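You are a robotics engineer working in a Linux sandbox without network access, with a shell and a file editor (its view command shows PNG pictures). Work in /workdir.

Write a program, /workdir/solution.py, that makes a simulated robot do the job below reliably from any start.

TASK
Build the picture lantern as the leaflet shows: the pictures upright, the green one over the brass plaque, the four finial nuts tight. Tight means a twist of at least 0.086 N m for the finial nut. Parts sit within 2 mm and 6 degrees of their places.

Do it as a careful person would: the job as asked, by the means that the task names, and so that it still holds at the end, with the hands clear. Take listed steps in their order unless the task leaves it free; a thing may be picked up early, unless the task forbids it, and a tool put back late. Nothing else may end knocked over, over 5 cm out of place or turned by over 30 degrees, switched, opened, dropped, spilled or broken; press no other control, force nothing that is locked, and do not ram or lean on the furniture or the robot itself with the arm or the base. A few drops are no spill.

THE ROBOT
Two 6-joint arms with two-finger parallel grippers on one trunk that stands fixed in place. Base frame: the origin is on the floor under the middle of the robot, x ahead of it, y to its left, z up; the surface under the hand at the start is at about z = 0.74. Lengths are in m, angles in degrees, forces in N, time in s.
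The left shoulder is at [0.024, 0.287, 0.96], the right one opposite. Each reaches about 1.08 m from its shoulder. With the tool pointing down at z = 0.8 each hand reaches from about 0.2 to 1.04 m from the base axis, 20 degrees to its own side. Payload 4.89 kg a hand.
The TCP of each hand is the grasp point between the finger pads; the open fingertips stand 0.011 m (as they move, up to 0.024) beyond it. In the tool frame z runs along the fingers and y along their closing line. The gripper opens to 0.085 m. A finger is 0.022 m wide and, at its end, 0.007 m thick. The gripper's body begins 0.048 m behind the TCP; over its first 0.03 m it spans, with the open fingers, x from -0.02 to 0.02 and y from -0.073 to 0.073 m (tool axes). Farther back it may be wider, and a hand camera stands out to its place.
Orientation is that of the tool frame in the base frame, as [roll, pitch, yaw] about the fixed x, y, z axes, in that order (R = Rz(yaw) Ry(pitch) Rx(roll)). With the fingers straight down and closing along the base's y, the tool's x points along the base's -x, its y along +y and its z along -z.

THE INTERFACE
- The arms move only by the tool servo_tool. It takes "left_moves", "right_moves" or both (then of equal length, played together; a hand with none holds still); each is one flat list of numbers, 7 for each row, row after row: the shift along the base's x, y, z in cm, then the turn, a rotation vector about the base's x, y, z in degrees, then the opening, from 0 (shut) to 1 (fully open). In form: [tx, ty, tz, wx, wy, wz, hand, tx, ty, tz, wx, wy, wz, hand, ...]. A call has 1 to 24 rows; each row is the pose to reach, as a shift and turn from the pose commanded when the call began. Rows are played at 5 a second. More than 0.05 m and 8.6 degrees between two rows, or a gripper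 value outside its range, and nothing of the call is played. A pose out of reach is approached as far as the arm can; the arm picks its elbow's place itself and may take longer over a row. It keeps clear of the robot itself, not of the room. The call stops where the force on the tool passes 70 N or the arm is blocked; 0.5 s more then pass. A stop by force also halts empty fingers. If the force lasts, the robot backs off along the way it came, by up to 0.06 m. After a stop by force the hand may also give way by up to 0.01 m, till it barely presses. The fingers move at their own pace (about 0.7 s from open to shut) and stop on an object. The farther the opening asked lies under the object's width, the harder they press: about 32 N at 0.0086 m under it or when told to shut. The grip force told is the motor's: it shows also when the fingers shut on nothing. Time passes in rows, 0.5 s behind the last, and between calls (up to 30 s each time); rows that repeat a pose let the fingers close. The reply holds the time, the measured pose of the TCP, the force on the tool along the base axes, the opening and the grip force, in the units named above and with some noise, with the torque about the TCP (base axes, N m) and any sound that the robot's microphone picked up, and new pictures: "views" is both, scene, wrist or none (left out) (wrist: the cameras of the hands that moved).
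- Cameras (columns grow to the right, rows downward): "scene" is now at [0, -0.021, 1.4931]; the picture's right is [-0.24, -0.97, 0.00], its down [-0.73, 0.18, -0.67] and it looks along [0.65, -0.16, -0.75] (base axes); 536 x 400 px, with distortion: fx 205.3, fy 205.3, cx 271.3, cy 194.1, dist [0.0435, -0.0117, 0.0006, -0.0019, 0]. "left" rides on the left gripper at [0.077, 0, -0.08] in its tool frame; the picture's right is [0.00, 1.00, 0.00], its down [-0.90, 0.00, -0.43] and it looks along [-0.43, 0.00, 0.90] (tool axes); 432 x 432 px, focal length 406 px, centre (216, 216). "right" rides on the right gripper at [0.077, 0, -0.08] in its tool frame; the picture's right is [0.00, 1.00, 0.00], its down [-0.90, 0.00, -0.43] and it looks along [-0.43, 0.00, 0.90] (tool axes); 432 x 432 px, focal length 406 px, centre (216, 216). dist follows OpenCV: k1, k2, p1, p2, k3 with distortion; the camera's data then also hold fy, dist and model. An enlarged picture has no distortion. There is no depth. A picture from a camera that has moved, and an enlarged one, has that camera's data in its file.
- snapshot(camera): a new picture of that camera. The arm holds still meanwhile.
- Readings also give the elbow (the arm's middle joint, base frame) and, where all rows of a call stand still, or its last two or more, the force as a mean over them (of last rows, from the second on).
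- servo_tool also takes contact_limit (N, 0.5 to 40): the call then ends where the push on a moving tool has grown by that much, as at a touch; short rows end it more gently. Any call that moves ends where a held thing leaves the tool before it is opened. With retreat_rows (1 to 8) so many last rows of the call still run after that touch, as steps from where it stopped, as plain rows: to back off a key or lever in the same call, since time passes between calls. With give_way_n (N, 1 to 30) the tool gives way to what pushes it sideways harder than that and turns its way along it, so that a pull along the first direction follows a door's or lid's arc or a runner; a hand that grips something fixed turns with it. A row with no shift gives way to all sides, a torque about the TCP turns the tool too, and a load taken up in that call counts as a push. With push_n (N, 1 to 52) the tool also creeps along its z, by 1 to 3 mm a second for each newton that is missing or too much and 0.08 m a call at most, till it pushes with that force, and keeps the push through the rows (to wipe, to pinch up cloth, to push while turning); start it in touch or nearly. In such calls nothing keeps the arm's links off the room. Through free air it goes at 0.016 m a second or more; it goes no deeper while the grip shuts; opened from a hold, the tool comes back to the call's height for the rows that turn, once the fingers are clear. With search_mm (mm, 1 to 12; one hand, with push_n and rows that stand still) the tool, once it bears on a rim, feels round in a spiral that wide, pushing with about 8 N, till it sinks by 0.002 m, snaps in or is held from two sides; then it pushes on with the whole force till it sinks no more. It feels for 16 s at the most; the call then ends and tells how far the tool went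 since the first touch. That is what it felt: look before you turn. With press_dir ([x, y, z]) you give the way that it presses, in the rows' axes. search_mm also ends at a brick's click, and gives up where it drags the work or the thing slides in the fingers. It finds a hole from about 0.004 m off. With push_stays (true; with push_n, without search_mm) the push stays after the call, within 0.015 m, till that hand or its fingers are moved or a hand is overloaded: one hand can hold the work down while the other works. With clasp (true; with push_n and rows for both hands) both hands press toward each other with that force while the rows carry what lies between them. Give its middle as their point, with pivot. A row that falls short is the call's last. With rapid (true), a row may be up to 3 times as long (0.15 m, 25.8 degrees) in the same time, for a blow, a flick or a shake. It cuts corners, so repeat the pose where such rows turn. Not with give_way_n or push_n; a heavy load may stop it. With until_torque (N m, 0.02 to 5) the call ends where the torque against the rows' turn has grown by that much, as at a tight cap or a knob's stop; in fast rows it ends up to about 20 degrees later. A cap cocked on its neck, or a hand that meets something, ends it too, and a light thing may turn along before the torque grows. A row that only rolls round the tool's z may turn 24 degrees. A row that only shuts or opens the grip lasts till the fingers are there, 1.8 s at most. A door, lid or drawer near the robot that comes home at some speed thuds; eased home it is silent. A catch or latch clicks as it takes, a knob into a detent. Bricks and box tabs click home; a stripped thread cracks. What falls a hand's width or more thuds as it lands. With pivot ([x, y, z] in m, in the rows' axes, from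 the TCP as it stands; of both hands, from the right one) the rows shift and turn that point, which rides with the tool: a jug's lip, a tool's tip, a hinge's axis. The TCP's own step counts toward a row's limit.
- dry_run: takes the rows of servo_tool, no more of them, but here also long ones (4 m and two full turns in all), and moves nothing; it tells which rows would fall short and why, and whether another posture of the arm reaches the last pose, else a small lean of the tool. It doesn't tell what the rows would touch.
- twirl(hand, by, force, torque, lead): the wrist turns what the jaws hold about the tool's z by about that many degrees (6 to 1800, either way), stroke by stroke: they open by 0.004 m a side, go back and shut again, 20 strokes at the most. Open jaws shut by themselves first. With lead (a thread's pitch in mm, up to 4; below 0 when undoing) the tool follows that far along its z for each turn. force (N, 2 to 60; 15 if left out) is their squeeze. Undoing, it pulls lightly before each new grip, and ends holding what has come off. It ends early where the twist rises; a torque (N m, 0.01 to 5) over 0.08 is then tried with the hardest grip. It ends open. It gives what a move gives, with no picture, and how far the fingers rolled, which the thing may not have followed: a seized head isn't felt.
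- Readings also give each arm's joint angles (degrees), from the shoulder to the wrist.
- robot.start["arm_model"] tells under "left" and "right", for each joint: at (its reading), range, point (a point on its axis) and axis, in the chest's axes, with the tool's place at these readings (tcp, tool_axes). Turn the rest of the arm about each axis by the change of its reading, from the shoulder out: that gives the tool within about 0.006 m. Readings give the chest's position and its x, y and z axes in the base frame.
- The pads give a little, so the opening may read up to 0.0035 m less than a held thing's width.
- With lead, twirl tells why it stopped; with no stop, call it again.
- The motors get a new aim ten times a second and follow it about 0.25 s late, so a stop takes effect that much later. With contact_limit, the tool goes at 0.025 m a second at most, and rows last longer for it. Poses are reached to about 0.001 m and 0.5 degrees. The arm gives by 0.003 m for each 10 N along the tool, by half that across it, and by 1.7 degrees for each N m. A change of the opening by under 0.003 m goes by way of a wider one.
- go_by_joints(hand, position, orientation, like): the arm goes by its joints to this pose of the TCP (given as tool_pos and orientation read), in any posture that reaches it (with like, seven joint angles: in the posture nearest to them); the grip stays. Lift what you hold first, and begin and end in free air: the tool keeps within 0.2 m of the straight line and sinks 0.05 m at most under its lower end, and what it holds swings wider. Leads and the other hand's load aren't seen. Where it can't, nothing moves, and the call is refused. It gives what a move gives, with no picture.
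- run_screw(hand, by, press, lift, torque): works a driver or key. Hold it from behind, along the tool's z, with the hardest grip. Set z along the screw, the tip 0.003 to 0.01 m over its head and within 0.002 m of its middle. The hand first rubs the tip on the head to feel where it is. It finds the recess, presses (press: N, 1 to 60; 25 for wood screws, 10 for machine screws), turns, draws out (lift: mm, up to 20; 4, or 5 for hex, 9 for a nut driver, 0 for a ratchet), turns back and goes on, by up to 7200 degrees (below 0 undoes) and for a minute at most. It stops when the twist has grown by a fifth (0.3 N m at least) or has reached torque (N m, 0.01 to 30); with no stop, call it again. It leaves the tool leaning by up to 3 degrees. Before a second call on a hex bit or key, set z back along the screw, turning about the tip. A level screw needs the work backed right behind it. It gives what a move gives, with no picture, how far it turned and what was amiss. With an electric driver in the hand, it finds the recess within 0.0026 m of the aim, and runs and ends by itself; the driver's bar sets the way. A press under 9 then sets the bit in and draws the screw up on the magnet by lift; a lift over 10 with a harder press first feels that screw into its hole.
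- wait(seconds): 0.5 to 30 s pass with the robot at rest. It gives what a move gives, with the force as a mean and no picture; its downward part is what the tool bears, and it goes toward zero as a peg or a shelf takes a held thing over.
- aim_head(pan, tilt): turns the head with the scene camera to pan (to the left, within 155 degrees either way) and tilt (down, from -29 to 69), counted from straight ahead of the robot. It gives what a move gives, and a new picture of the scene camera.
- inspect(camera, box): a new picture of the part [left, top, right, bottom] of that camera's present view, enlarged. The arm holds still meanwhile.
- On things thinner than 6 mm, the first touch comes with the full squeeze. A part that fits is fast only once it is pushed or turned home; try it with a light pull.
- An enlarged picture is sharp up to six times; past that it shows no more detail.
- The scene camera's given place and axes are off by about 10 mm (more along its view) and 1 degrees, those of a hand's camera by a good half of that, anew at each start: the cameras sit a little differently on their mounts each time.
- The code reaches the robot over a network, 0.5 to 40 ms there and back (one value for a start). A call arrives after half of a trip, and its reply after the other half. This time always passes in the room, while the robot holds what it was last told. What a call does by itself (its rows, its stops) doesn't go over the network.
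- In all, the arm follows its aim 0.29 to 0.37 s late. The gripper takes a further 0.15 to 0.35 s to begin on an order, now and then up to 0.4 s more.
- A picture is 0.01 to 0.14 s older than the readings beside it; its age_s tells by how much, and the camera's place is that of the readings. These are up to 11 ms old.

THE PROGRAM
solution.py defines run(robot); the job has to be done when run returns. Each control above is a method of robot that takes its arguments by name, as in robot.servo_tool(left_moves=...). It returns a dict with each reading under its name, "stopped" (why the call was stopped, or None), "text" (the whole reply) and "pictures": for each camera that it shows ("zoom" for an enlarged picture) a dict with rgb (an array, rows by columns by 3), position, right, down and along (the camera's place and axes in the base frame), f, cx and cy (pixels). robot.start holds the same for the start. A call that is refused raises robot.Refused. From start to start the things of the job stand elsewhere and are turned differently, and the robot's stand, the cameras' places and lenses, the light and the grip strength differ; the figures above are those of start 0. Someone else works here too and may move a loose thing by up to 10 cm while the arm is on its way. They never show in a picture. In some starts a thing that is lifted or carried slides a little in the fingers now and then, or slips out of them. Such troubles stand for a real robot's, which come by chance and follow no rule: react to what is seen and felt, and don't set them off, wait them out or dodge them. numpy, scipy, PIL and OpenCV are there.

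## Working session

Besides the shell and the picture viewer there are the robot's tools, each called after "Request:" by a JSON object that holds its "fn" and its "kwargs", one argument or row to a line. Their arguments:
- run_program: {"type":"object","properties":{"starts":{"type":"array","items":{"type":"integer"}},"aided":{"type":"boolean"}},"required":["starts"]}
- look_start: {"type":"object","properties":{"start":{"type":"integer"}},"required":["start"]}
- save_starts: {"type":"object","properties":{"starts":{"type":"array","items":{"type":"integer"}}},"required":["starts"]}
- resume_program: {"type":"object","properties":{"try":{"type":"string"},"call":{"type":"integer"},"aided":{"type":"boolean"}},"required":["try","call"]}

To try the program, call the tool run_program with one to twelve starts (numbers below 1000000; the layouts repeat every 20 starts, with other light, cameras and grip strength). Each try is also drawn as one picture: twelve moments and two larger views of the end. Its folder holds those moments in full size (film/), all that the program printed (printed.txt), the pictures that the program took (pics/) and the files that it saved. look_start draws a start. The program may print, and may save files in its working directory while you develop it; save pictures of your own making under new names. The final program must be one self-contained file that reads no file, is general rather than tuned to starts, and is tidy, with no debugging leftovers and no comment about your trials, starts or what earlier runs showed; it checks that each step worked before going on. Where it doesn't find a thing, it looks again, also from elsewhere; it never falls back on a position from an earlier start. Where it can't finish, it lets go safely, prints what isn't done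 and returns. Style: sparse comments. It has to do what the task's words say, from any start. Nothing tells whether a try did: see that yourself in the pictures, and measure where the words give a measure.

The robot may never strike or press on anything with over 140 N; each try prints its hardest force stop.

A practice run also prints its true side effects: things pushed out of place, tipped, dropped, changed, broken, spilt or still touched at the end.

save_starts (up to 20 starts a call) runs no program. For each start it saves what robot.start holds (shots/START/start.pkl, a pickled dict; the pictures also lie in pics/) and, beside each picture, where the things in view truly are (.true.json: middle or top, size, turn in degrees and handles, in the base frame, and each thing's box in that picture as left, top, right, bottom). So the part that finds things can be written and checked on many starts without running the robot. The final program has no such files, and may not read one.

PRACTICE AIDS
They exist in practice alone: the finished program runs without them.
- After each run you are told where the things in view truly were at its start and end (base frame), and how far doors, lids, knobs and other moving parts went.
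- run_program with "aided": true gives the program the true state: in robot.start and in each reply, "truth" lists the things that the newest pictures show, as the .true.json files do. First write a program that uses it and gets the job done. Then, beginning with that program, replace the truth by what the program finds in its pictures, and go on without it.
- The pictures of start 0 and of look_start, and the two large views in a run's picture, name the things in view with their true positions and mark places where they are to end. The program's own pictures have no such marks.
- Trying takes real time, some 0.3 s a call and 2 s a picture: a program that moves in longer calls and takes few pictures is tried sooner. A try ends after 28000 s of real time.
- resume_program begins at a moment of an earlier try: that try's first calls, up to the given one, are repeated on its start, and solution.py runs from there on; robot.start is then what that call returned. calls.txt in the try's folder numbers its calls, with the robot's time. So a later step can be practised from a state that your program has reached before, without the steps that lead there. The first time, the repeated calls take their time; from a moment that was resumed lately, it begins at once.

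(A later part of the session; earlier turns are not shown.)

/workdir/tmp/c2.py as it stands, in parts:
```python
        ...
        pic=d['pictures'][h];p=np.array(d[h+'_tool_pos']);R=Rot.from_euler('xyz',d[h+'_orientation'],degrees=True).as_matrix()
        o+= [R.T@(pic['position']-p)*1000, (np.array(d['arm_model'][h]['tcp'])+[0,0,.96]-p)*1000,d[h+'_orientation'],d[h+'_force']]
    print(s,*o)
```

```bash
cd /workdir; cat > dev/p1_geom.py <<'E'
"""Builds the picture lantern with two arms, guided by edge models fitted to the hand cameras' pictures."""
import cv2
import numpy as np
from scipy.spatial.transform import Rotation

MM = 1e-3
UP = np.array([0.0, 0.0, 1.0])


# ---------------------------------------------------------------- poses (4 x 4 matrices)

def pose(position=(0, 0, 0), rotation=None):
    T = np.eye(4)
    T[:3, 3] = position
    if rotation is not None:
        T[:3, :3] = rotation
    return T


def shift(x=0.0, y=0.0, z=0.0):
    return pose((x, y, z))


def turn(axis, degrees):
    return pose(rotation=Rotation.from_euler(axis, degrees, degrees=True).as_matrix())


def twist(six):
    return pose(six[:3], Rotation.from_rotvec(six[3:]).as_matrix())


def untwist(T):
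    return np.r_[T[:3, 3], Rotation.from_matrix(T[:3, :3]).as_rotvec()]


def inv(T):
    return pose(-T[:3, :3].T @ T[:3, 3], T[:3, :3].T)


def apply(T, points):
    return np.asarray(points, float) @ T[:3, :3].T + T[:3, 3]


def unit(v):
    v = np.asarray(v, float)
    return v / np.maximum(np.linalg.norm(v, axis=-1, keepdims=True), 1e-12)


def wrap(degrees, period=360.0):
    return (degrees + period / 2) % period - period / 2


def yaw_of(T):
    return np.degrees(np.arctan2(T[1, 0], T[0, 0]))


def tilt_of(T):
    return np.degrees(np.arccos(np.clip(T[2, 2], -1, 1)))


def standing(position, yaw=0.0):
    return pose(position) @ turn('z', yaw)


def gap(A, B):
    """Distance (m) and angle (degrees) between two poses."""
    d = untwist(inv(A) @ B)
    return np.linalg.norm(d[:3]), np.degrees(np.linalg.norm(d[3:]))


# ---------------------------------------------------------------- shapes of the parts (built in mm)

class Shape:
    """Edges with the normals of their two faces, and convex solids that hide what lies behind them."""

    def __init__(self):
        self.edges = np.zeros((0, 13))
        self.solids = []

    def edge(self, a, b, normal1, normal2, crease):
        row = np.r_[np.multiply(a, MM), np.multiply(b, MM), unit(normal1), unit(normal2), crease]
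        self.edges = np.vstack([self.edges, row])

    def prism(self, outline, z0, z1, solid=True, foot=True, top=True):
        points = np.c_[outline, np.zeros(len(outline))]
        ahead = np.roll(points, -1, 0)
        normals = unit(np.cross(ahead - points, UP))
        for i, (a, b, n) in enumerate(zip(points, ahead, normals)):
            if top:
                self.edge(a + z1 * UP, b + z1 * UP, n, UP, 1)
            if foot:
                self.edge(a + z0 * UP, b + z0 * UP, n, -UP, 0)
            self.edge(a + z0 * UP, a + z1 * UP, normals[i - 1], n, 0)
        if solid:
            self.solid(outline, z0, z1)
        return self

    def solid(self, outline, z0, z1, taper=1.0):
        low = np.c_[outline, np.full(len(outline), z0)]
        middle = np.mean(outline, 0)
        high = np.c_[middle + (outline - middle) * taper, np.full(len(outline), z1)]
        normals = unit(np.cross(np.roll(low, -1, 0) - low, high - low))
        planes = np.c_[normals, np.sum(normals * low, 1) * MM]
        self.solids.append((np.vstack([planes, [0, 0, 1, z1 * MM], [0, 0, -1, -z0 * MM]]), np.vstack([low, high]) * MM))
        return self

    def rim(self, outline, z):
        for a, b in zip(outline, np.roll(outline, -1, 0)):
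            self.edge(np.r_[a, z], np.r_[b, z], UP, UP, 1)
        return self

    def lathe(self, profile, at=(0, 0), creases=(), sides=40):
        """profile: (radius, z) from the bottom up."""
        angles = np.arange(sides + 1) * 2 * np.pi / sides
        spokes = np.c_[np.cos(angles), np.sin(angles), 0 * angles]
        between = unit(spokes[:-1] + spokes[1:])
        rings = [np.r_[at, z] + r * spokes for r, z in profile]
        slopes = [(0, -1)] + [(z1 - z0, r0 - r1) for (r0, z0), (r1, z1) in zip(profile, profile[1:])] + [(0, 1)]
        normals = [out * between + up * UP for out, up in slopes]
        for k, ring in enumerate(rings):
            for i in range(sides):
                self.edge(ring[i], ring[i + 1], normals[k][i], normals[k + 1][i], k in creases)
                if k:
                    self.edge(rings[k - 1][i], ring[i], normals[k][i - 1], normals[k][i], 0)
        for (r0, z0), (r1, z1) in zip(profile, profile[1:]):
            if z1 > z0:
                self.solid(circle(r0, at, 12), z0, z1, r1 / r0)
        return self


def circle(radius, at=(0, 0), sides=32):
    angles = np.arange(sides) * 2 * np.pi / sides
    return np.c_[np.cos(angles), np.sin(angles)] * radius + at


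def oblong(length, width, at=(0, 0), rounding=0.0):
    corners = np.array([[1, 1], [-1, 1], [-1, -1], [1, -1]]) * [length / 2 - rounding, width / 2 - rounding] + at
    if not rounding:
        return corners
    arcs = np.radians(90 * np.arange(4)[:, None] + np.linspace(0, 90, 5))
    return (corners[:, None] + rounding * np.stack([np.cos(arcs), np.sin(arcs)], -1)).reshape(-1, 2)


CORNERS = np.array([[1, 1], [-1, 1], [-1, -1], [1, -1]])
E
cat > dev/p2_view.py <<'E'


# ---------------------------------------------------------------- pictures and edge fitting

class View:
    """One picture; mount is the correction to the place that the camera reports."""

    def __init__(self, picture, mount=None):
        self.rgb = np.asarray(picture['rgb'], np.float32)
        self.f = picture['f']
        self.centre = np.array([picture['cx'], picture['cy']]) - 0.5
        axes = np.column_stack([picture['right'], picture['down'], picture['along']])
        self.reported = pose(picture['position'], Rotation.from_matrix(axes).as_matrix())
        self.mount = np.eye(4) if mount is None else mount
        self.size = np.array(self.rgb.shape[1::-1])
        self.smooth = cv2.GaussianBlur(self.rgb, (0, 0), 0.7)

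    @property
    def camera(self):
        return self.reported @ self.mount

    def project(self, points):
        local = apply(inv(self.camera), points)
        return self.centre + self.f * local[..., :2] / np.maximum(local[..., 2:], 1e-3)

    def ray(self, pixels):
        flat = (np.asarray(pixels, float) - self.centre) / self.f
        return np.concatenate([flat, np.ones_like(flat[..., :1])], -1) @ self.camera[:3, :3].T

    def at_height(self, pixels, z):
        ray, eye = self.ray(pixels), self.camera[:3, 3]
        return eye + ray * (z - eye[2]) / ray[..., 2:]

    def inside(self, pixels, margin=3):
        return np.all((pixels >= margin) & (pixels <= self.size - 1 - margin), -1)

    def sample(self, pixels, image=None):
        image = self.smooth if image is None else image
        flat = np.asarray(pixels, np.float32).reshape(-1, 2)
        padded = np.resize(flat, (-(-len(flat) // 256), 256, 2))
        values = cv2.remap(image, padded, None, cv2.INTER_LINEAR, borderMode=cv2.BORDER_REPLICATE)
        return values.reshape((-1,) + image.shape[2:])[:len(flat)].reshape(np.shape(pixels)[:-1] + image.shape[2:])


def hidden(points, eye, shape, grow):
    """Which points the shape's solids, grown by that much, hide from the eye; all in the shape's frame."""
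    covered = np.zeros(len(points), bool)
    for planes, _ in shape.solids:
        start = points @ planes[:, :3].T - planes[:, 3] - grow
        rate = planes[:, :3] @ eye - planes[:, 3] - grow - start
        cross = -start / np.where(np.abs(rate) < 1e-12, 1e-12, rate)
        enter = np.max(np.where(rate < 0, cross, 0), 1)
        leave = np.min(np.where(rate >= 0, cross, 1), 1)
        covered |= enter < leave
    return covered


def visible_edges(view, shape, T, others=(), spacing=5.0):
    """Points on the edges that the view shows (shape's frame), their pixels and the edges' normals there."""
    eye = apply(inv(T), view.camera[:3, 3])
    a, b, n1, n2 = (shape.edges[:, i:i + 3] for i in (0, 3, 6, 9))
    toward = unit(eye - (a + b) / 2)
    c1, c2 = np.sum(n1 * toward, 1), np.sum(n2 * toward, 1)
    outline = c1 * c2 < 0
    keep = outline | ((shape.edges[:, 12] > 0) & (np.minimum(c1, c2) > 0.15))
    a, b, outline = a[keep], b[keep], outline[keep]
    lengths = np.minimum(np.linalg.norm(view.project(apply(T, b)) - view.project(apply(T, a)), axis=1), 600)
    ends = np.cumsum(lengths)
    if not len(ends) or ends[-1] < spacing:
        return np.zeros((0, 3)), np.zeros((0, 2)), np.zeros((0, 2))
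    marks = np.arange(spacing / 2, ends[-1], spacing)
    index = np.searchsorted(ends, marks)
    along = (b - a)[index]
    points = b[index] - along * ((ends[index] - marks) / lengths[index])[:, None]
    world = apply(T, points)
    pixels = view.project(world)
    tangent = unit(view.project(apply(T, points + 1e-4 * unit(along))) - pixels)
    seen = view.inside(pixels) & ~hidden(points, eye, shape, -0.15 * MM)
    for other, place in others:
        back = inv(place)
        seen[seen] = ~hidden(apply(back, world[seen]), apply(back, view.camera[:3, 3]), other, 0.7 * MM)
    return points[seen], pixels[seen], (tangent @ [[0, 1], [-1, 0]])[seen]


def edge_strength(view, pixels, normals, reach):
    """How sharply the colour changes across each edge, at each whole pixel within reach."""
    steps = np.arange(-reach - 1, reach + 2)
    tangents = normals @ [[0, 1], [-1, 0]]
    line = pixels[:, None] + steps[None, :, None] * normals[:, None]
    profile = sum(view.sample(line + side * tangents[:, None]) for side in (-1.5, 0, 1.5)) / 3
    change = np.linalg.norm(profile[:, 2:] - profile[:, :-2], axis=2)
    return change / (profile[:, 1:-1].mean(2) + 60)


def find_edges(view, pixels, normals, reach):
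    """Offsets to the likeliest edge along each normal, with weights (0 where there is none)."""
    strength = edge_strength(view, pixels, normals, reach + 1)
    left, middle, right = strength[:, :-2], strength[:, 1:-1], strength[:, 2:]
    steps = np.arange(-reach, reach + 1)
    peaks = (middle >= left) & (middle > right) & (middle > 0.035)
    merit = np.where(peaks, np.minimum(middle, 0.35) * np.exp(-0.5 * (steps / (0.7 * reach)) ** 2), 0)
    pick = np.arange(len(pixels)), np.argmax(merit, 1)
    left, middle, right = left[pick], middle[pick], right[pick]
    offset = steps[pick[1]] + 0.5 * (right - left) / np.maximum(2 * middle - left - right, 1e-6)
    found = merit[pick] > 0
    return np.where(found, offset, 0), np.where(found, np.minimum(middle / 0.2, 1), 0)
E
cat > dev/lib.py <<'E'
import glob,pickle,sys,time
for _f in sorted(glob.glob('/workdir/dev/p[0-9]_*.py')): exec(compile(open(_f).read(),_f,'exec'))
np.set_printoptions(precision=3,suppress=True,linewidth=170)
def overlay(view,items,scale=2,reach=0,others=()):
    im=cv2.resize(view.rgb.astype(np.uint8),None,fx=scale,fy=scale,interpolation=cv2.INTER_CUBIC)
    for sh,T in items:
        P,px,n=visible_edges(view,sh,T,others)
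        for p in px: cv2.circle(im,tuple(np.round(((p+0.5)*scale-0.5)*16).astype(int)),12,(0,255,0),-1,cv2.LINE_AA,4)
    return im
def tile(ims,out='/workdir/tmp/a.png',cols=2):
    h=max(i.shape[0] for i in ims);w=max(i.shape[1] for i in ims)
    I=[np.pad(i,((0,h-i.shape[0]),(0,w-i.shape[1]),(0,0))) for i in ims]
    while len(I)%cols: I.append(I[0]*0)
    cv2.imwrite(out,np.vstack([np.hstack(I[i:i+cols]) for i in range(0,len(I),cols)])[:,:,::-1])
E
cat > dev/measure1.py <<'E'
import sys; sys.path.insert(0,'/workdir/dev')
from lib import *
from scipy.optimize import least_squares
L=pickle.load(open('/workdir/runs/004_start0/explore1.pkl','rb'))
MODE=sys.argv[1]
CAM=pose((0.077,0,-0.08),Rotation.from_euler('xyz',[-25.5,0,90],degrees=True).as_matrix())
def mk(i):
    v=View(L[i][2])
    if MODE=='tool':
        p,R=L[i][3]; T=pose(p,R)@CAM; v.reported[:3,3]=p+ (v.reported[:3,:3]@CAM[:3,:3].T)@CAM[:3,3]
    return v
def roof(g):
    s=Shape().prism(oblong(g['rw'],g['rw'],rounding=g['rr']),0,g['rh'],foot=False)
    for c in CORNERS: s.rim(circle(g['hole'],c*g['pitch'],20),g['rh'])
    s.rim(circle(g['dome']),g['rh'])
    s.solid(circle(10,sides=12),5,40)
    return s
def base(g):
    s=Shape().prism(oblong(g['bw'],g['bw'],rounding=g['br']),0,g['bh'],foot=False)
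    for c in CORNERS:
        s.rim(oblong(g['pocket'],g['pocket'],c*g['bpitch']),g['bh'])
        s.lathe([(g['rod'],g['bh']),(g['rod'],g['top']-0.9),(g['rod']-0.9,g['top'])],c*g['bpitch'],sides=16)
    s.rim(circle(g['well']),g['bh'])
    return s
G=dict(rw=108,rr=6,rh=6,hole=3,pitch=40,dome=32,bw=112,br=8,bh=16,pocket=19,bpitch=40,rod=2.5,top=119,well=19.5)
objs={'roof':(roof,standing([0.66,-0.456,0.74],75),[1,2,3,4,5,7,0,6]),'base':(base,standing([0.696,-0.138,0.74],6),[14,15,16,17,18,19])}
views={i:mk(i) for o in objs.values() for i in o[2]}
mount=np.eye(4)
# per-view coarse alignment
def coarse(v,sh,T):
    P,px,n=visible_edges(v,sh,T)
    g=np.stack([cv2.Sobel(v.smooth,cv2.CV_32F,1,0),cv2.Sobel(v.smooth,cv2.CV_32F,0,1)],-1)
    mag=cv2.GaussianBlur(np.minimum(np.linalg.norm(g,axis=(2,3)),150),(0,0),1.5)
    d=np.stack(np.meshgrid(np.arange(-40,41,2),np.arange(-40,41,2)),-1).reshape(-1,2)
    sc=v.sample(px[None]+d[:,None],mag).sum(1)
    return d[np.argmax(sc)]
obs=[]
for name,(fn,T,idx) in objs.items():
    sh=fn(G)
    for i in idx:
        v=views[i]; d=coarse(v,sh,T); P,px,n=visible_edges(v,sh,T); obs.append((i,name,P[::10],px[::10]+d)); print(i,d)
def res(x):
    r=[]
    for i,name,P,q in obs:
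        views[i].mount=twist(x); r.append((views[i].project(apply(objs[name][1],P))-q).ravel())
    return np.concatenate(r)
x=least_squares(res,np.zeros(6),x_scale=0.01).x; print(x*1000, res(x).std())
Ts={k:o[1] for k,o in objs.items()}; mount=twist(x)
keys=list(G)
def pts(fn,g): return fn(g).edges
for it,reach in enumerate([8,6,4,3,2,2,2]):
    rows=[];rs=[];ws=[];tags=[]
    for k,(name,(fn,_,idx)) in enumerate(objs.items()):
        sh=fn(G); dE=[(fn({**G,q:G[q]+0.01}).edges[:,:6]-sh.edges[:,:6])/0.01 for q in keys]
        A,B=sh.edges[:,:3],sh.edges[:,3:6]
        for i in idx:
            v=views[i]; v.mount=mount; T=Ts[name]
            P,px,n=visible_edges(v,sh,T,spacing=3)
            off,w=find_edges(v,px,n,reach)
            t=np.clip(np.einsum('pek,ek->pe',P[:,None]-A,B-A)/np.sum((B-A)**2,1),0,1)
            e=np.argmin(np.linalg.norm(A+t[...,None]*(B-A)-P[:,None],axis=2),1); t=t[np.arange(len(P)),e][:,None]
            J=np.zeros((len(P),6+8+len(keys)+3))
            f=lambda PP,TT:np.sum((v.project(apply(TT,PP))-px)*n,1)
            for j in range(6):
                d=np.zeros(6); d[j]=1e-5; v.mount=mount@twist(d); J[:,j]=f(P,T)/1e-2
            v.mount=mount
            for jj,j in enumerate([0,1,2,5]):
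                d=np.zeros(6); d[j]=1e-5; J[:,6+4*k+jj]=f(P,T@twist(d))/1e-2
            for j,D in enumerate(dE):
                J[:,14+j]=f(P+0.01*(D[e,:3]*(1-t)+D[e,3:]*t),T)/0.01
            J[:,-3]=np.sum((px-v.centre)*n,1)*1e-3; J[:,-2:]=n
            rows.append(J);rs.append(off);ws.append(w);tags+= [i]*len(P)
    J=np.vstack(rows);r=np.concatenate(rs);w0=np.concatenate(ws);tags=np.array(tags)
    pri=np.r_[np.full(6,1e-4),[1e-4,1e-4,1e3,1e-4]*2,np.full(len(keys),0.1),1e6,1e6,1e6]
    x=np.zeros(J.shape[1])
    for _ in range(8):
        e=r-J@x; w=w0/(1+(e/(reach/4))**2)
        x=np.linalg.solve(J.T@(J*w[:,None])+np.diag(pri),J.T@(w*r))
    mount=mount@twist(x[:6]*1e-3)
    for k,name in enumerate(objs):
        d=np.zeros(6); d[[0,1,2,5]]=x[6+4*k:10+4*k]*1e-3; Ts[name]=Ts[name]@twist(d)
    for j,q in enumerate(keys): G[q]+=x[14+j]
    e=r-J@x
    print(reach,'med',np.median(np.abs(e[w0>0.3])).round(3),untwist(mount)*1000)
print({k:round(float(v),2) for k,v in G.items()})
for k,T in Ts.items(): print(k,T[:3,3]*1000,yaw_of(T))
for i in views:
    m=(tags==i); Jv=J[m][:,-3:]; print(i,np.median(np.abs(e[m][w0[m]>0.3])).round(2),'scale,dx,dy',np.linalg.solve(Jv.T@(Jv*w[m,None]),Jv.T@(w[m]*e[m])))
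pickle.dump(mount,open('/workdir/tmp/mount_right.pkl','wb'))
for v in views.values(): v.mount=mount
tile([overlay(views[i],[(objs[n][0](G),Ts[n])],1.7) for n,i in [('roof',1),('roof',5),('base',14),('base',17)]])
E
python3 dev/measure1.py tool | tail -22; python3 dev/measure1.py cam | tail -22
```

```text
4 med 0.243 [-3.133  6.186  0.112 14.007  9.08   9.809]
3 med 0.237 [-3.093  6.169  0.029 13.946  8.94   9.94 ]
2 med 0.231 [-3.043  6.13  -0.028 13.818  8.76  10.215]
2 med 0.229 [-3.035  6.119 -0.068 13.783  8.727 10.278]
2 med 0.229 [-3.032  6.114 -0.079 13.767  8.716 10.287]
{'rw': 107.79, 'rr': 6.24, 'rh': 5.66, 'hole': 2.92, 'pitch': 39.9, 'dome': 32.54, 'bw': 111.67, 'br': 6.49, 'bh': 20.15, 'pocket': 18.48, 'bpitch': 39.87, 'rod': 2.17, 'top': 118.98, 'well': 19.29}
roof [ 660.196 -455.517  740.   ] 75.10310859805699
base [ 695.779 -137.609  740.   ] 5.5884378515049695
1 0.13 scale,dx,dy [-0.91   0.114  0.028]
2 0.21 scale,dx,dy [ 1.2   -0.023 -0.08 ]
3 0.27 scale,dx,dy [-1.261  0.043  0.421]
4 0.15 scale,dx,dy [-0.11   0.172 -0.017]
5 0.3 scale,dx,dy [-0.847 -0.386 -0.077]
7 0.13 scale,dx,dy [-0.018  0.12  -0.026]
0 0.24 scale,dx,dy [-0.943  0.016 -0.132]
6 0.24 scale,dx,dy [-0.496 -0.016 -0.169]
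14 0.23 scale,dx,dy [-0.396 -0.105  0.01 ]
15 0.2 scale,dx,dy [-0.084  0.054  0.063]
16 0.24 scale,dx,dy [ 0.689 -0.081 -0.154]
17 0.26 scale,dx,dy [ 0.694 -0.132  0.175]
18 0.83 scale,dx,dy [-0.738  0.688 -0.033]
19 0.24 scale,dx,dy [-0.979 -0.169 -0.056]
4 med 0.259 [-2.61   6.495 -0.022 15.376  7.448 12.651]
3 med 0.248 [-2.466  6.444  0.087 15.259  6.999 13.108]
2 med 0.25 [-2.5    6.433 -0.026 15.163  7.049 13.109]
2 med 0.246 [-2.409  6.411  0.093 15.15   6.782 13.451]
2 med 0.249 [-2.487  6.43  -0.048 15.152  6.997 13.229]
{'rw': 107.58, 'rr': 6.17, 'rh': 5.34, 'hole': 2.92, 'pitch': 39.83, 'dome': 32.48, 'bw': 111.64, 'br': 6.41, 'bh': 19.56, 'pocket': 18.47, 'bpitch': 39.86, 'rod': 2.17, 'top': 118.63, 'well': 19.28}
roof [ 659.855 -455.902  740.   ] 74.91991095446825
base [ 695.539 -137.826  740.   ] 5.379992646465453
1 0.21 scale,dx,dy [-0.893 -0.258 -0.116]
2 0.22 scale,dx,dy [ 1.567 -0.039  0.134]
3 0.39 scale,dx,dy [-1.819  0.414 -0.024]
4 0.13 scale,dx,dy [ 0.255  0.172 -0.08 ]
5 0.45 scale,dx,dy [-1.322 -0.47   0.058]
7 0.17 scale,dx,dy [ 0.474  0.159 -0.144]
0 0.33 scale,dx,dy [-0.596 -0.17  -0.175]
6 0.27 scale,dx,dy [-0.134  0.013 -0.224]
14 0.23 scale,dx,dy [-0.586 -0.104 -0.007]
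15 0.34 scale,dx,dy [ 0.092 -0.053  0.301]
16 0.25 scale,dx,dy [ 1.029 -0.08   0.114]
17 0.25 scale,dx,dy [0.985 0.022 0.132]
18 0.29 scale,dx,dy [-0.477  0.217 -0.033]
19 0.25 scale,dx,dy [-1.525 -0.142 -0.161]
```

View /workdir/tmp/a.png

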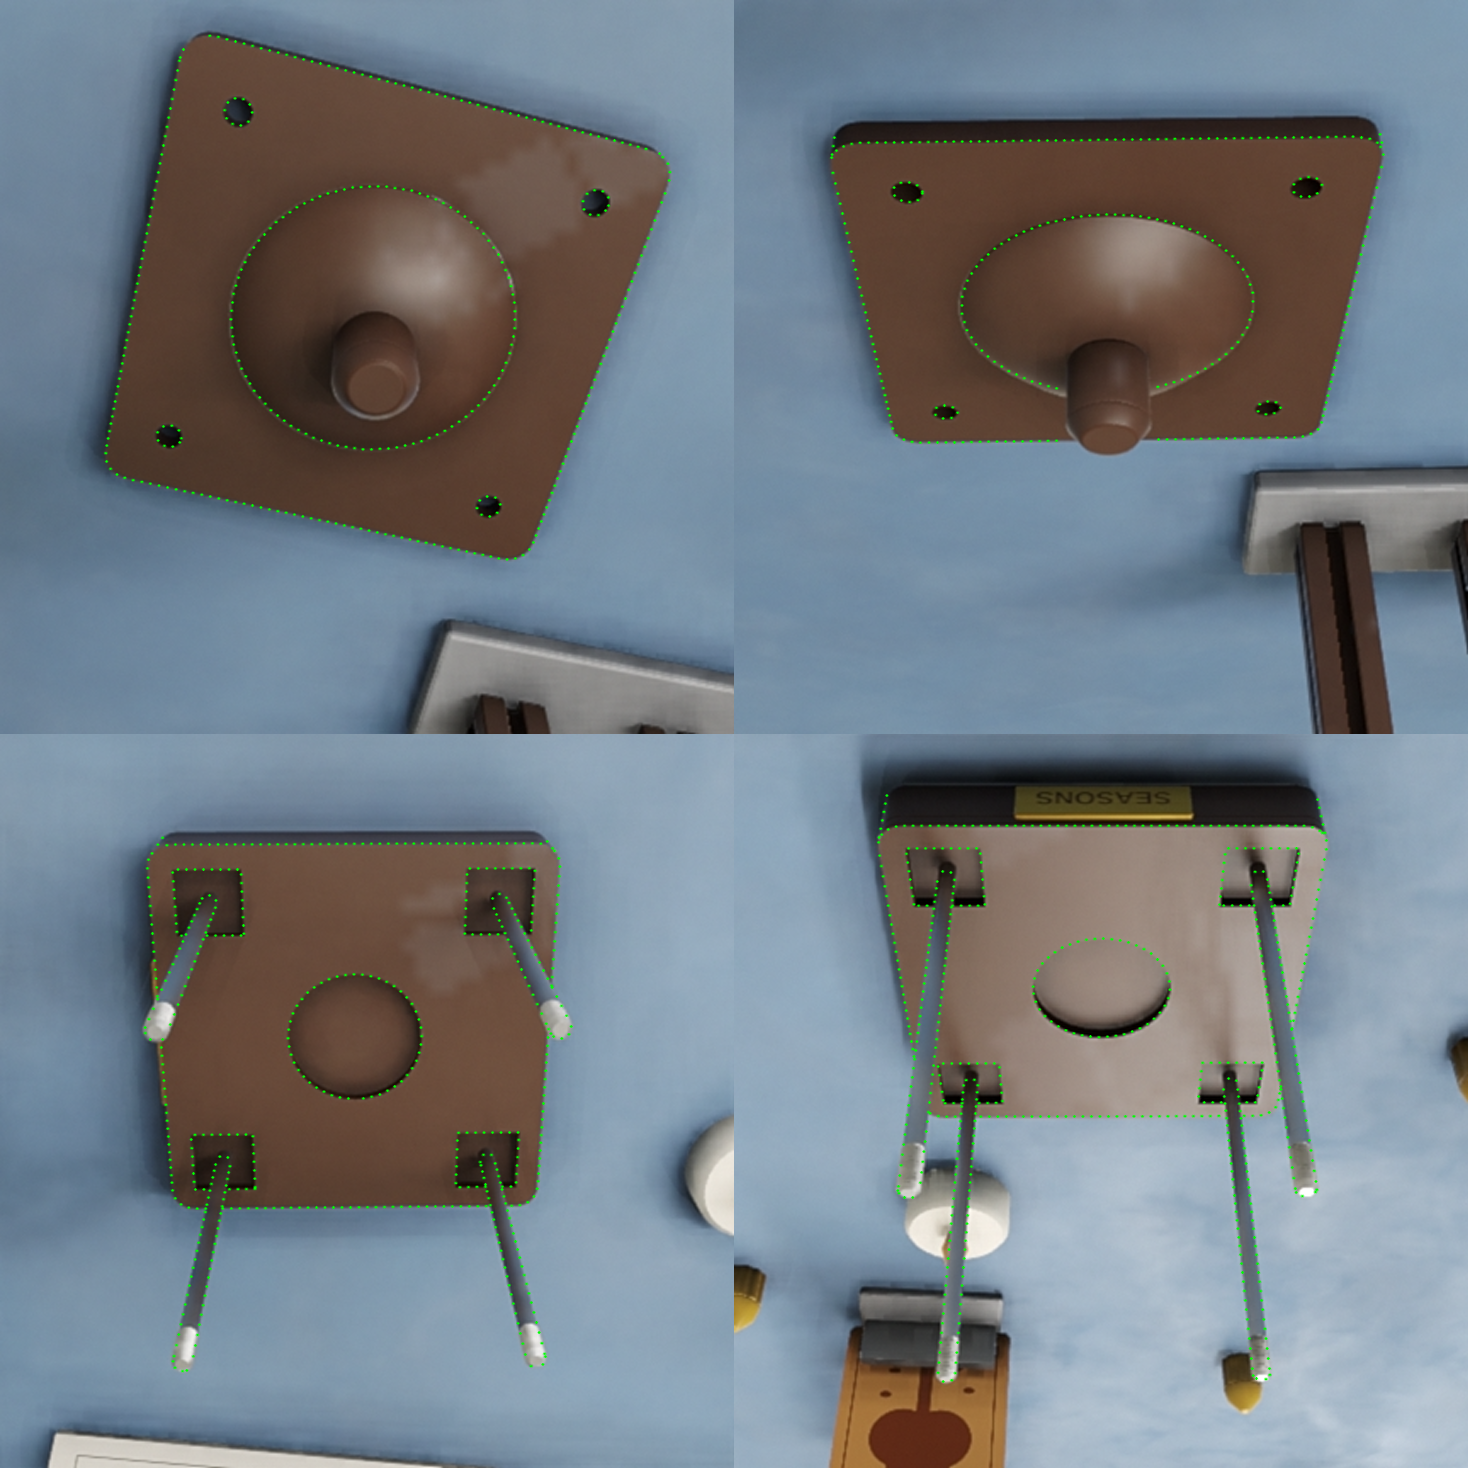

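```bash
cd /workdir; cat > dev/meas.py <<'E'
import sys; sys.path.insert(0,'/workdir/dev')
from lib import *
def bundle(objs,G,views,mount,free_mount=True,reaches=(8,6,4,3,2,2,2),gprior=0.1,verbose=True):
    # objs: name -> [fn,T,idx,sigma6(mm,mrad)]
    keys=list(G); no=len(objs)
    for reach in reaches:
        rows=[];rs=[];ws=[];tags=[]
        for k,(name,(fn,T,idx,sg)) in enumerate(objs.items()):
            sh=fn(G); dE=[(fn({**G,q:G[q]+0.01}).edges[:,:6]-sh.edges[:,:6])/0.01 for q in keys]
            A,B=sh.edges[:,:3],sh.edges[:,3:6]
            for i in idx:
                v=views[i]; v.mount=mount
                P,px,n=visible_edges(v,sh,T,spacing=3)
                if not len(P): continue
                off,w=find_edges(v,px,n,reach)
                t=np.clip(np.einsum('pek,ek->pe',P[:,None]-A,B-A)/np.maximum(np.sum((B-A)**2,1),1e-15),0,1)
                e=np.argmin(np.linalg.norm(A+t[...,None]*(B-A)-P[:,None],axis=2),1); t=t[np.arange(len(P)),e][:,None]
                J=np.zeros((len(P),6+6*no+len(keys)+3))
                f=lambda PP,TT:np.sum((v.project(apply(TT,PP))-px)*n,1)
                for j in range(6):
                    d=np.zeros(6); d[j]=1e-5; v.mount=mount@twist(d); J[:,j]=f(P,T)/1e-2
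                    v.mount=mount; J[:,6+6*k+j]=f(P,T@twist(d))/1e-2
                for j,D in enumerate(dE):
                    J[:,6+6*no+j]=f(P+0.01*(D[e,:3]*(1-t)+D[e,3:]*t),T)/0.01
                J[:,-3]=np.sum((px-v.centre)*n,1)*1e-3; J[:,-2:]=n
                rows.append(J);rs.append(off);ws.append(w);tags+= [i]*len(P)
        J=np.vstack(rows);r=np.concatenate(rs);w0=np.concatenate(ws);tags=np.array(tags)
        pri=np.r_[np.full(6,1e-4 if free_mount else 1e8),np.concatenate([1/np.square(o[3]) for o in objs.values()]),np.full(len(keys),gprior),1e8,1e8,1e8]
        x=np.zeros(J.shape[1])
        for _ in range(8):
            e=r-J@x; w=w0/(1+(e/(reach/4))**2)
            x=np.linalg.solve(J.T@(J*w[:,None])+np.diag(pri),J.T@(w*r))
        mount=mount@twist(x[:6]*1e-3)
        for k,name in enumerate(objs): objs[name][1]=objs[name][1]@twist(x[6+6*k:12+6*k]*1e-3)
        for j,q in enumerate(keys): G[q]+=x[6+6*no+j]
        e=r-J@x
    print('med',np.median(np.abs(e[w0>0.3])).round(3),'mount',untwist(mount)*1000)
    print({k:round(float(v),2) for k,v in G.items()})
    for k,o in objs.items(): print(k,o[1][:3,3]*1000,Rotation.from_matrix(o[1][:3,:3]).as_euler('xyz',degrees=True))
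    if verbose:
      for i in sorted(set(tags)):
        m=(tags==i); Jv=J[m][:,-3:]; print(i,np.median(np.abs(e[m][w0[m]>0.3])).round(2),'scale,dx,dy',np.linalg.solve(Jv.T@(Jv*w[m,None]),Jv.T@(w[m]*e[m])))
    for v in views.values(): v.mount=mount
    return mount
E
cat > dev/measure2.py <<'E'
import sys; sys.path.insert(0,'/workdir/dev')
from meas import *
L=pickle.load(open('/workdir/runs/004_start0/explore1.pkl','rb'))
views={i:View(L[i][2]) for i in range(22)}
def roof(g):
    s=Shape().prism(oblong(g['rw'],g['rw'],rounding=g['rr']),0,g['rh'],foot=True)
    for c in CORNERS: s.rim(circle(g['hole'],c*g['pitch'],20),g['rh'])
    s.lathe([(g['dome'],g['rh']),(g['dome'],g['dh']),(20,14),(g['knob'],g['k0']),(g['knob'],g['k1']),(g['kt'],g['ktop'])],creases=(5,))
    return s
def base(g):
    s=Shape().prism(oblong(g['bw'],g['bw'],rounding=g['br']),0,g['bh'],foot=True)
    for c in CORNERS:
        s.rim(oblong(g['pocket'],g['pocket'],c*g['bpitch']),g['bh'])
        s.lathe([(g['rod'],g['bh']),(g['rod'],g['t0']),(g['thr'],g['t0']+.01),(g['thr'],g['top']-0.9),(g['thr']-0.9,g['top'])],c*g['bpitch'],sides=16)
    s.rim(circle(g['well']),g['bh'])
    return s
G=dict(rw=108,rr=6,rh=6,hole=3,pitch=40,dome=32.5,dh=7,knob=9,k0=17,k1=37,kt=6,ktop=40,bw=112,br=6.5,bh=20,pocket=18.5,bpitch=40,rod=2.15,thr=2.5,t0=109,top=119,well=19.3)
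objs={'roof':[roof,standing([0.66,-0.456,0.74],75),[1,2,3,4,5,7,0,6],[9]*6],'base':[base,standing([0.6956,-0.138,0.74],5.4),[14,15,16,17,18,19,20,21],[9]*6]}
mount=pickle.load(open('/workdir/tmp/mount_right.pkl','rb'))
mount=bundle(objs,G,views,mount,reaches=(4,3,2,2,2,2,2))
pickle.dump(mount,open('/workdir/tmp/mount_right2.pkl','wb'))
ims=[overlay(views[i],[(objs[n][0](G),objs[n][1])],1.25) for n,i in [('roof',1),('roof',5),('base',20),('base',21)]]
def post(g):
    h,w,d=g['w']/2,g['gw']/2,g['w']/2-g['gd']
    q=np.array([[h,-h],[h,-w],[d,-w],[d,w],[h,w]])
    o=np.vstack([q@np.linalg.matrix_power([[0,1],[-1,0]],k) for k in range(4)])
    s=Shape().prism(o,0,g['h'],solid=False)
    s.rim(circle(g['bore'],sides=20),g['h'])
    s.solid(oblong(2*d,2*d),0,g['h'])
    for c in CORNERS: s.solid(oblong(h-w,h-w,c*(h+w)/2),0,g['h'])
    return s
G=dict(w=17.8,gw=4.8,gd=4,h=88,bore=3)
objs={'post':[post,standing([0.798,-0.334,0.748],-104),[8,9,10,11],[9,9,0.3,9,9,9]]}
bundle(objs,G,views,mount,False,reaches=(16,12,8,6,4,3,2,2))
ims+=[overlay(views[i],[(post(G),objs['post'][1])],1.25) for i in [8,9,10]]
def tube(g):
    s=Shape().lathe([(g['r'],0),(g['r'],g['h'])],creases=(1,)); s.rim(circle(g['ri']),g['h']); s.rim(circle(g['ri2']),g['h']-0.7);return s
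G=dict(r=23,h=60,ri=20.4,ri2=19.6)
objs={'tube':[tube,standing([0.695,-0.279,0.74],0),[12,13],[9,9,0.3,1,1,1]]}
bundle(objs,G,views,mount,False,reaches=(8,4,3,2,2))
ims+=[overlay(views[i],[(tube(G),objs['tube'][1])],1.25) for i in [12,13]]
tile(ims,cols=3)
E
python3 dev/measure2.py
```

```text
med 0.272 mount [-2.78   6.723 -3.549 15.708  7.88  11.061]
{'rw': 109.03, 'rr': 6.31, 'rh': 5.56, 'hole': 2.96, 'pitch': 40.36, 'dome': 32.87, 'dh': 5.5, 'knob': 9.14, 'k0': 25.77, 'k1': 36.26, 'kt': 5.66, 'ktop': 39.96, 'bw': 112.95, 'br': 6.39, 'bh': 17.4, 'pocket': 18.76, 'bpitch': 40.31, 'rod': 2.31, 'thr': 2.51, 't0': 106.29, 'top': 117.29, 'well': 19.5}
roof [ 659.921 -455.914  739.631] [ 0.195 -0.062 75.074]
base [ 695.537 -137.826  741.864] [ 0.032 -0.01   5.523]
0 0.3 scale,dx,dy [ 0.046 -0.191 -0.139]
1 0.18 scale,dx,dy [-0.202 -0.308 -0.126]
2 0.26 scale,dx,dy [ 1.558 -0.048  0.205]
3 0.21 scale,dx,dy [-0.452  0.257 -0.018]
4 0.15 scale,dx,dy [ 0.47   0.134 -0.042]
5 0.21 scale,dx,dy [-0.331 -0.312  0.03 ]
6 0.38 scale,dx,dy [-2.162  0.004 -0.221]
7 0.28 scale,dx,dy [-1.913  0.228 -0.201]
14 0.27 scale,dx,dy [-1.074 -0.125 -0.036]
15 0.33 scale,dx,dy [-0.246  0.084  0.306]
16 0.27 scale,dx,dy [ 0.634 -0.061  0.068]
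17 0.38 scale,dx,dy [0.642 0.005 0.075]
18 0.34 scale,dx,dy [-0.608  0.224 -0.163]
19 0.27 scale,dx,dy [-1.751 -0.128 -0.243]
20 0.25 scale,dx,dy [-0.401  0.012  0.08 ]
21 0.23 scale,dx,dy [ 1.287 -0.02   0.147]
med 0.339 mount [-2.78   6.723 -3.549 15.708  7.88  11.061]
{'w': 18.03, 'gw': 4.6, 'gd': 3.94, 'h': 86.1, 'bore': 2.96}
post [ 797.501 -334.188  748.566] [  -0.039    0.065 -104.175]
8 0.24 scale,dx,dy [-0.106  0.061  0.006]
9 0.3 scale,dx,dy [ 0.865 -0.122  0.051]
10 0.37 scale,dx,dy [-0.564  0.093  0.083]
11 0.84 scale,dx,dy [-5.948  0.201  0.265]
med 0.231 mount [-2.78   6.723 -3.549 15.708  7.88  11.061]
{'r': 23.25, 'h': 59.78, 'ri': 19.68, 'ri2': 19.6}
tube [ 694.533 -279.219  739.965] [-0.417 -0.104  0.031]
12 0.12 scale,dx,dy [-0.05   0.12  -0.001]
13 0.89 scale,dx,dy [ 0.122 -0.319 -0.002]
```

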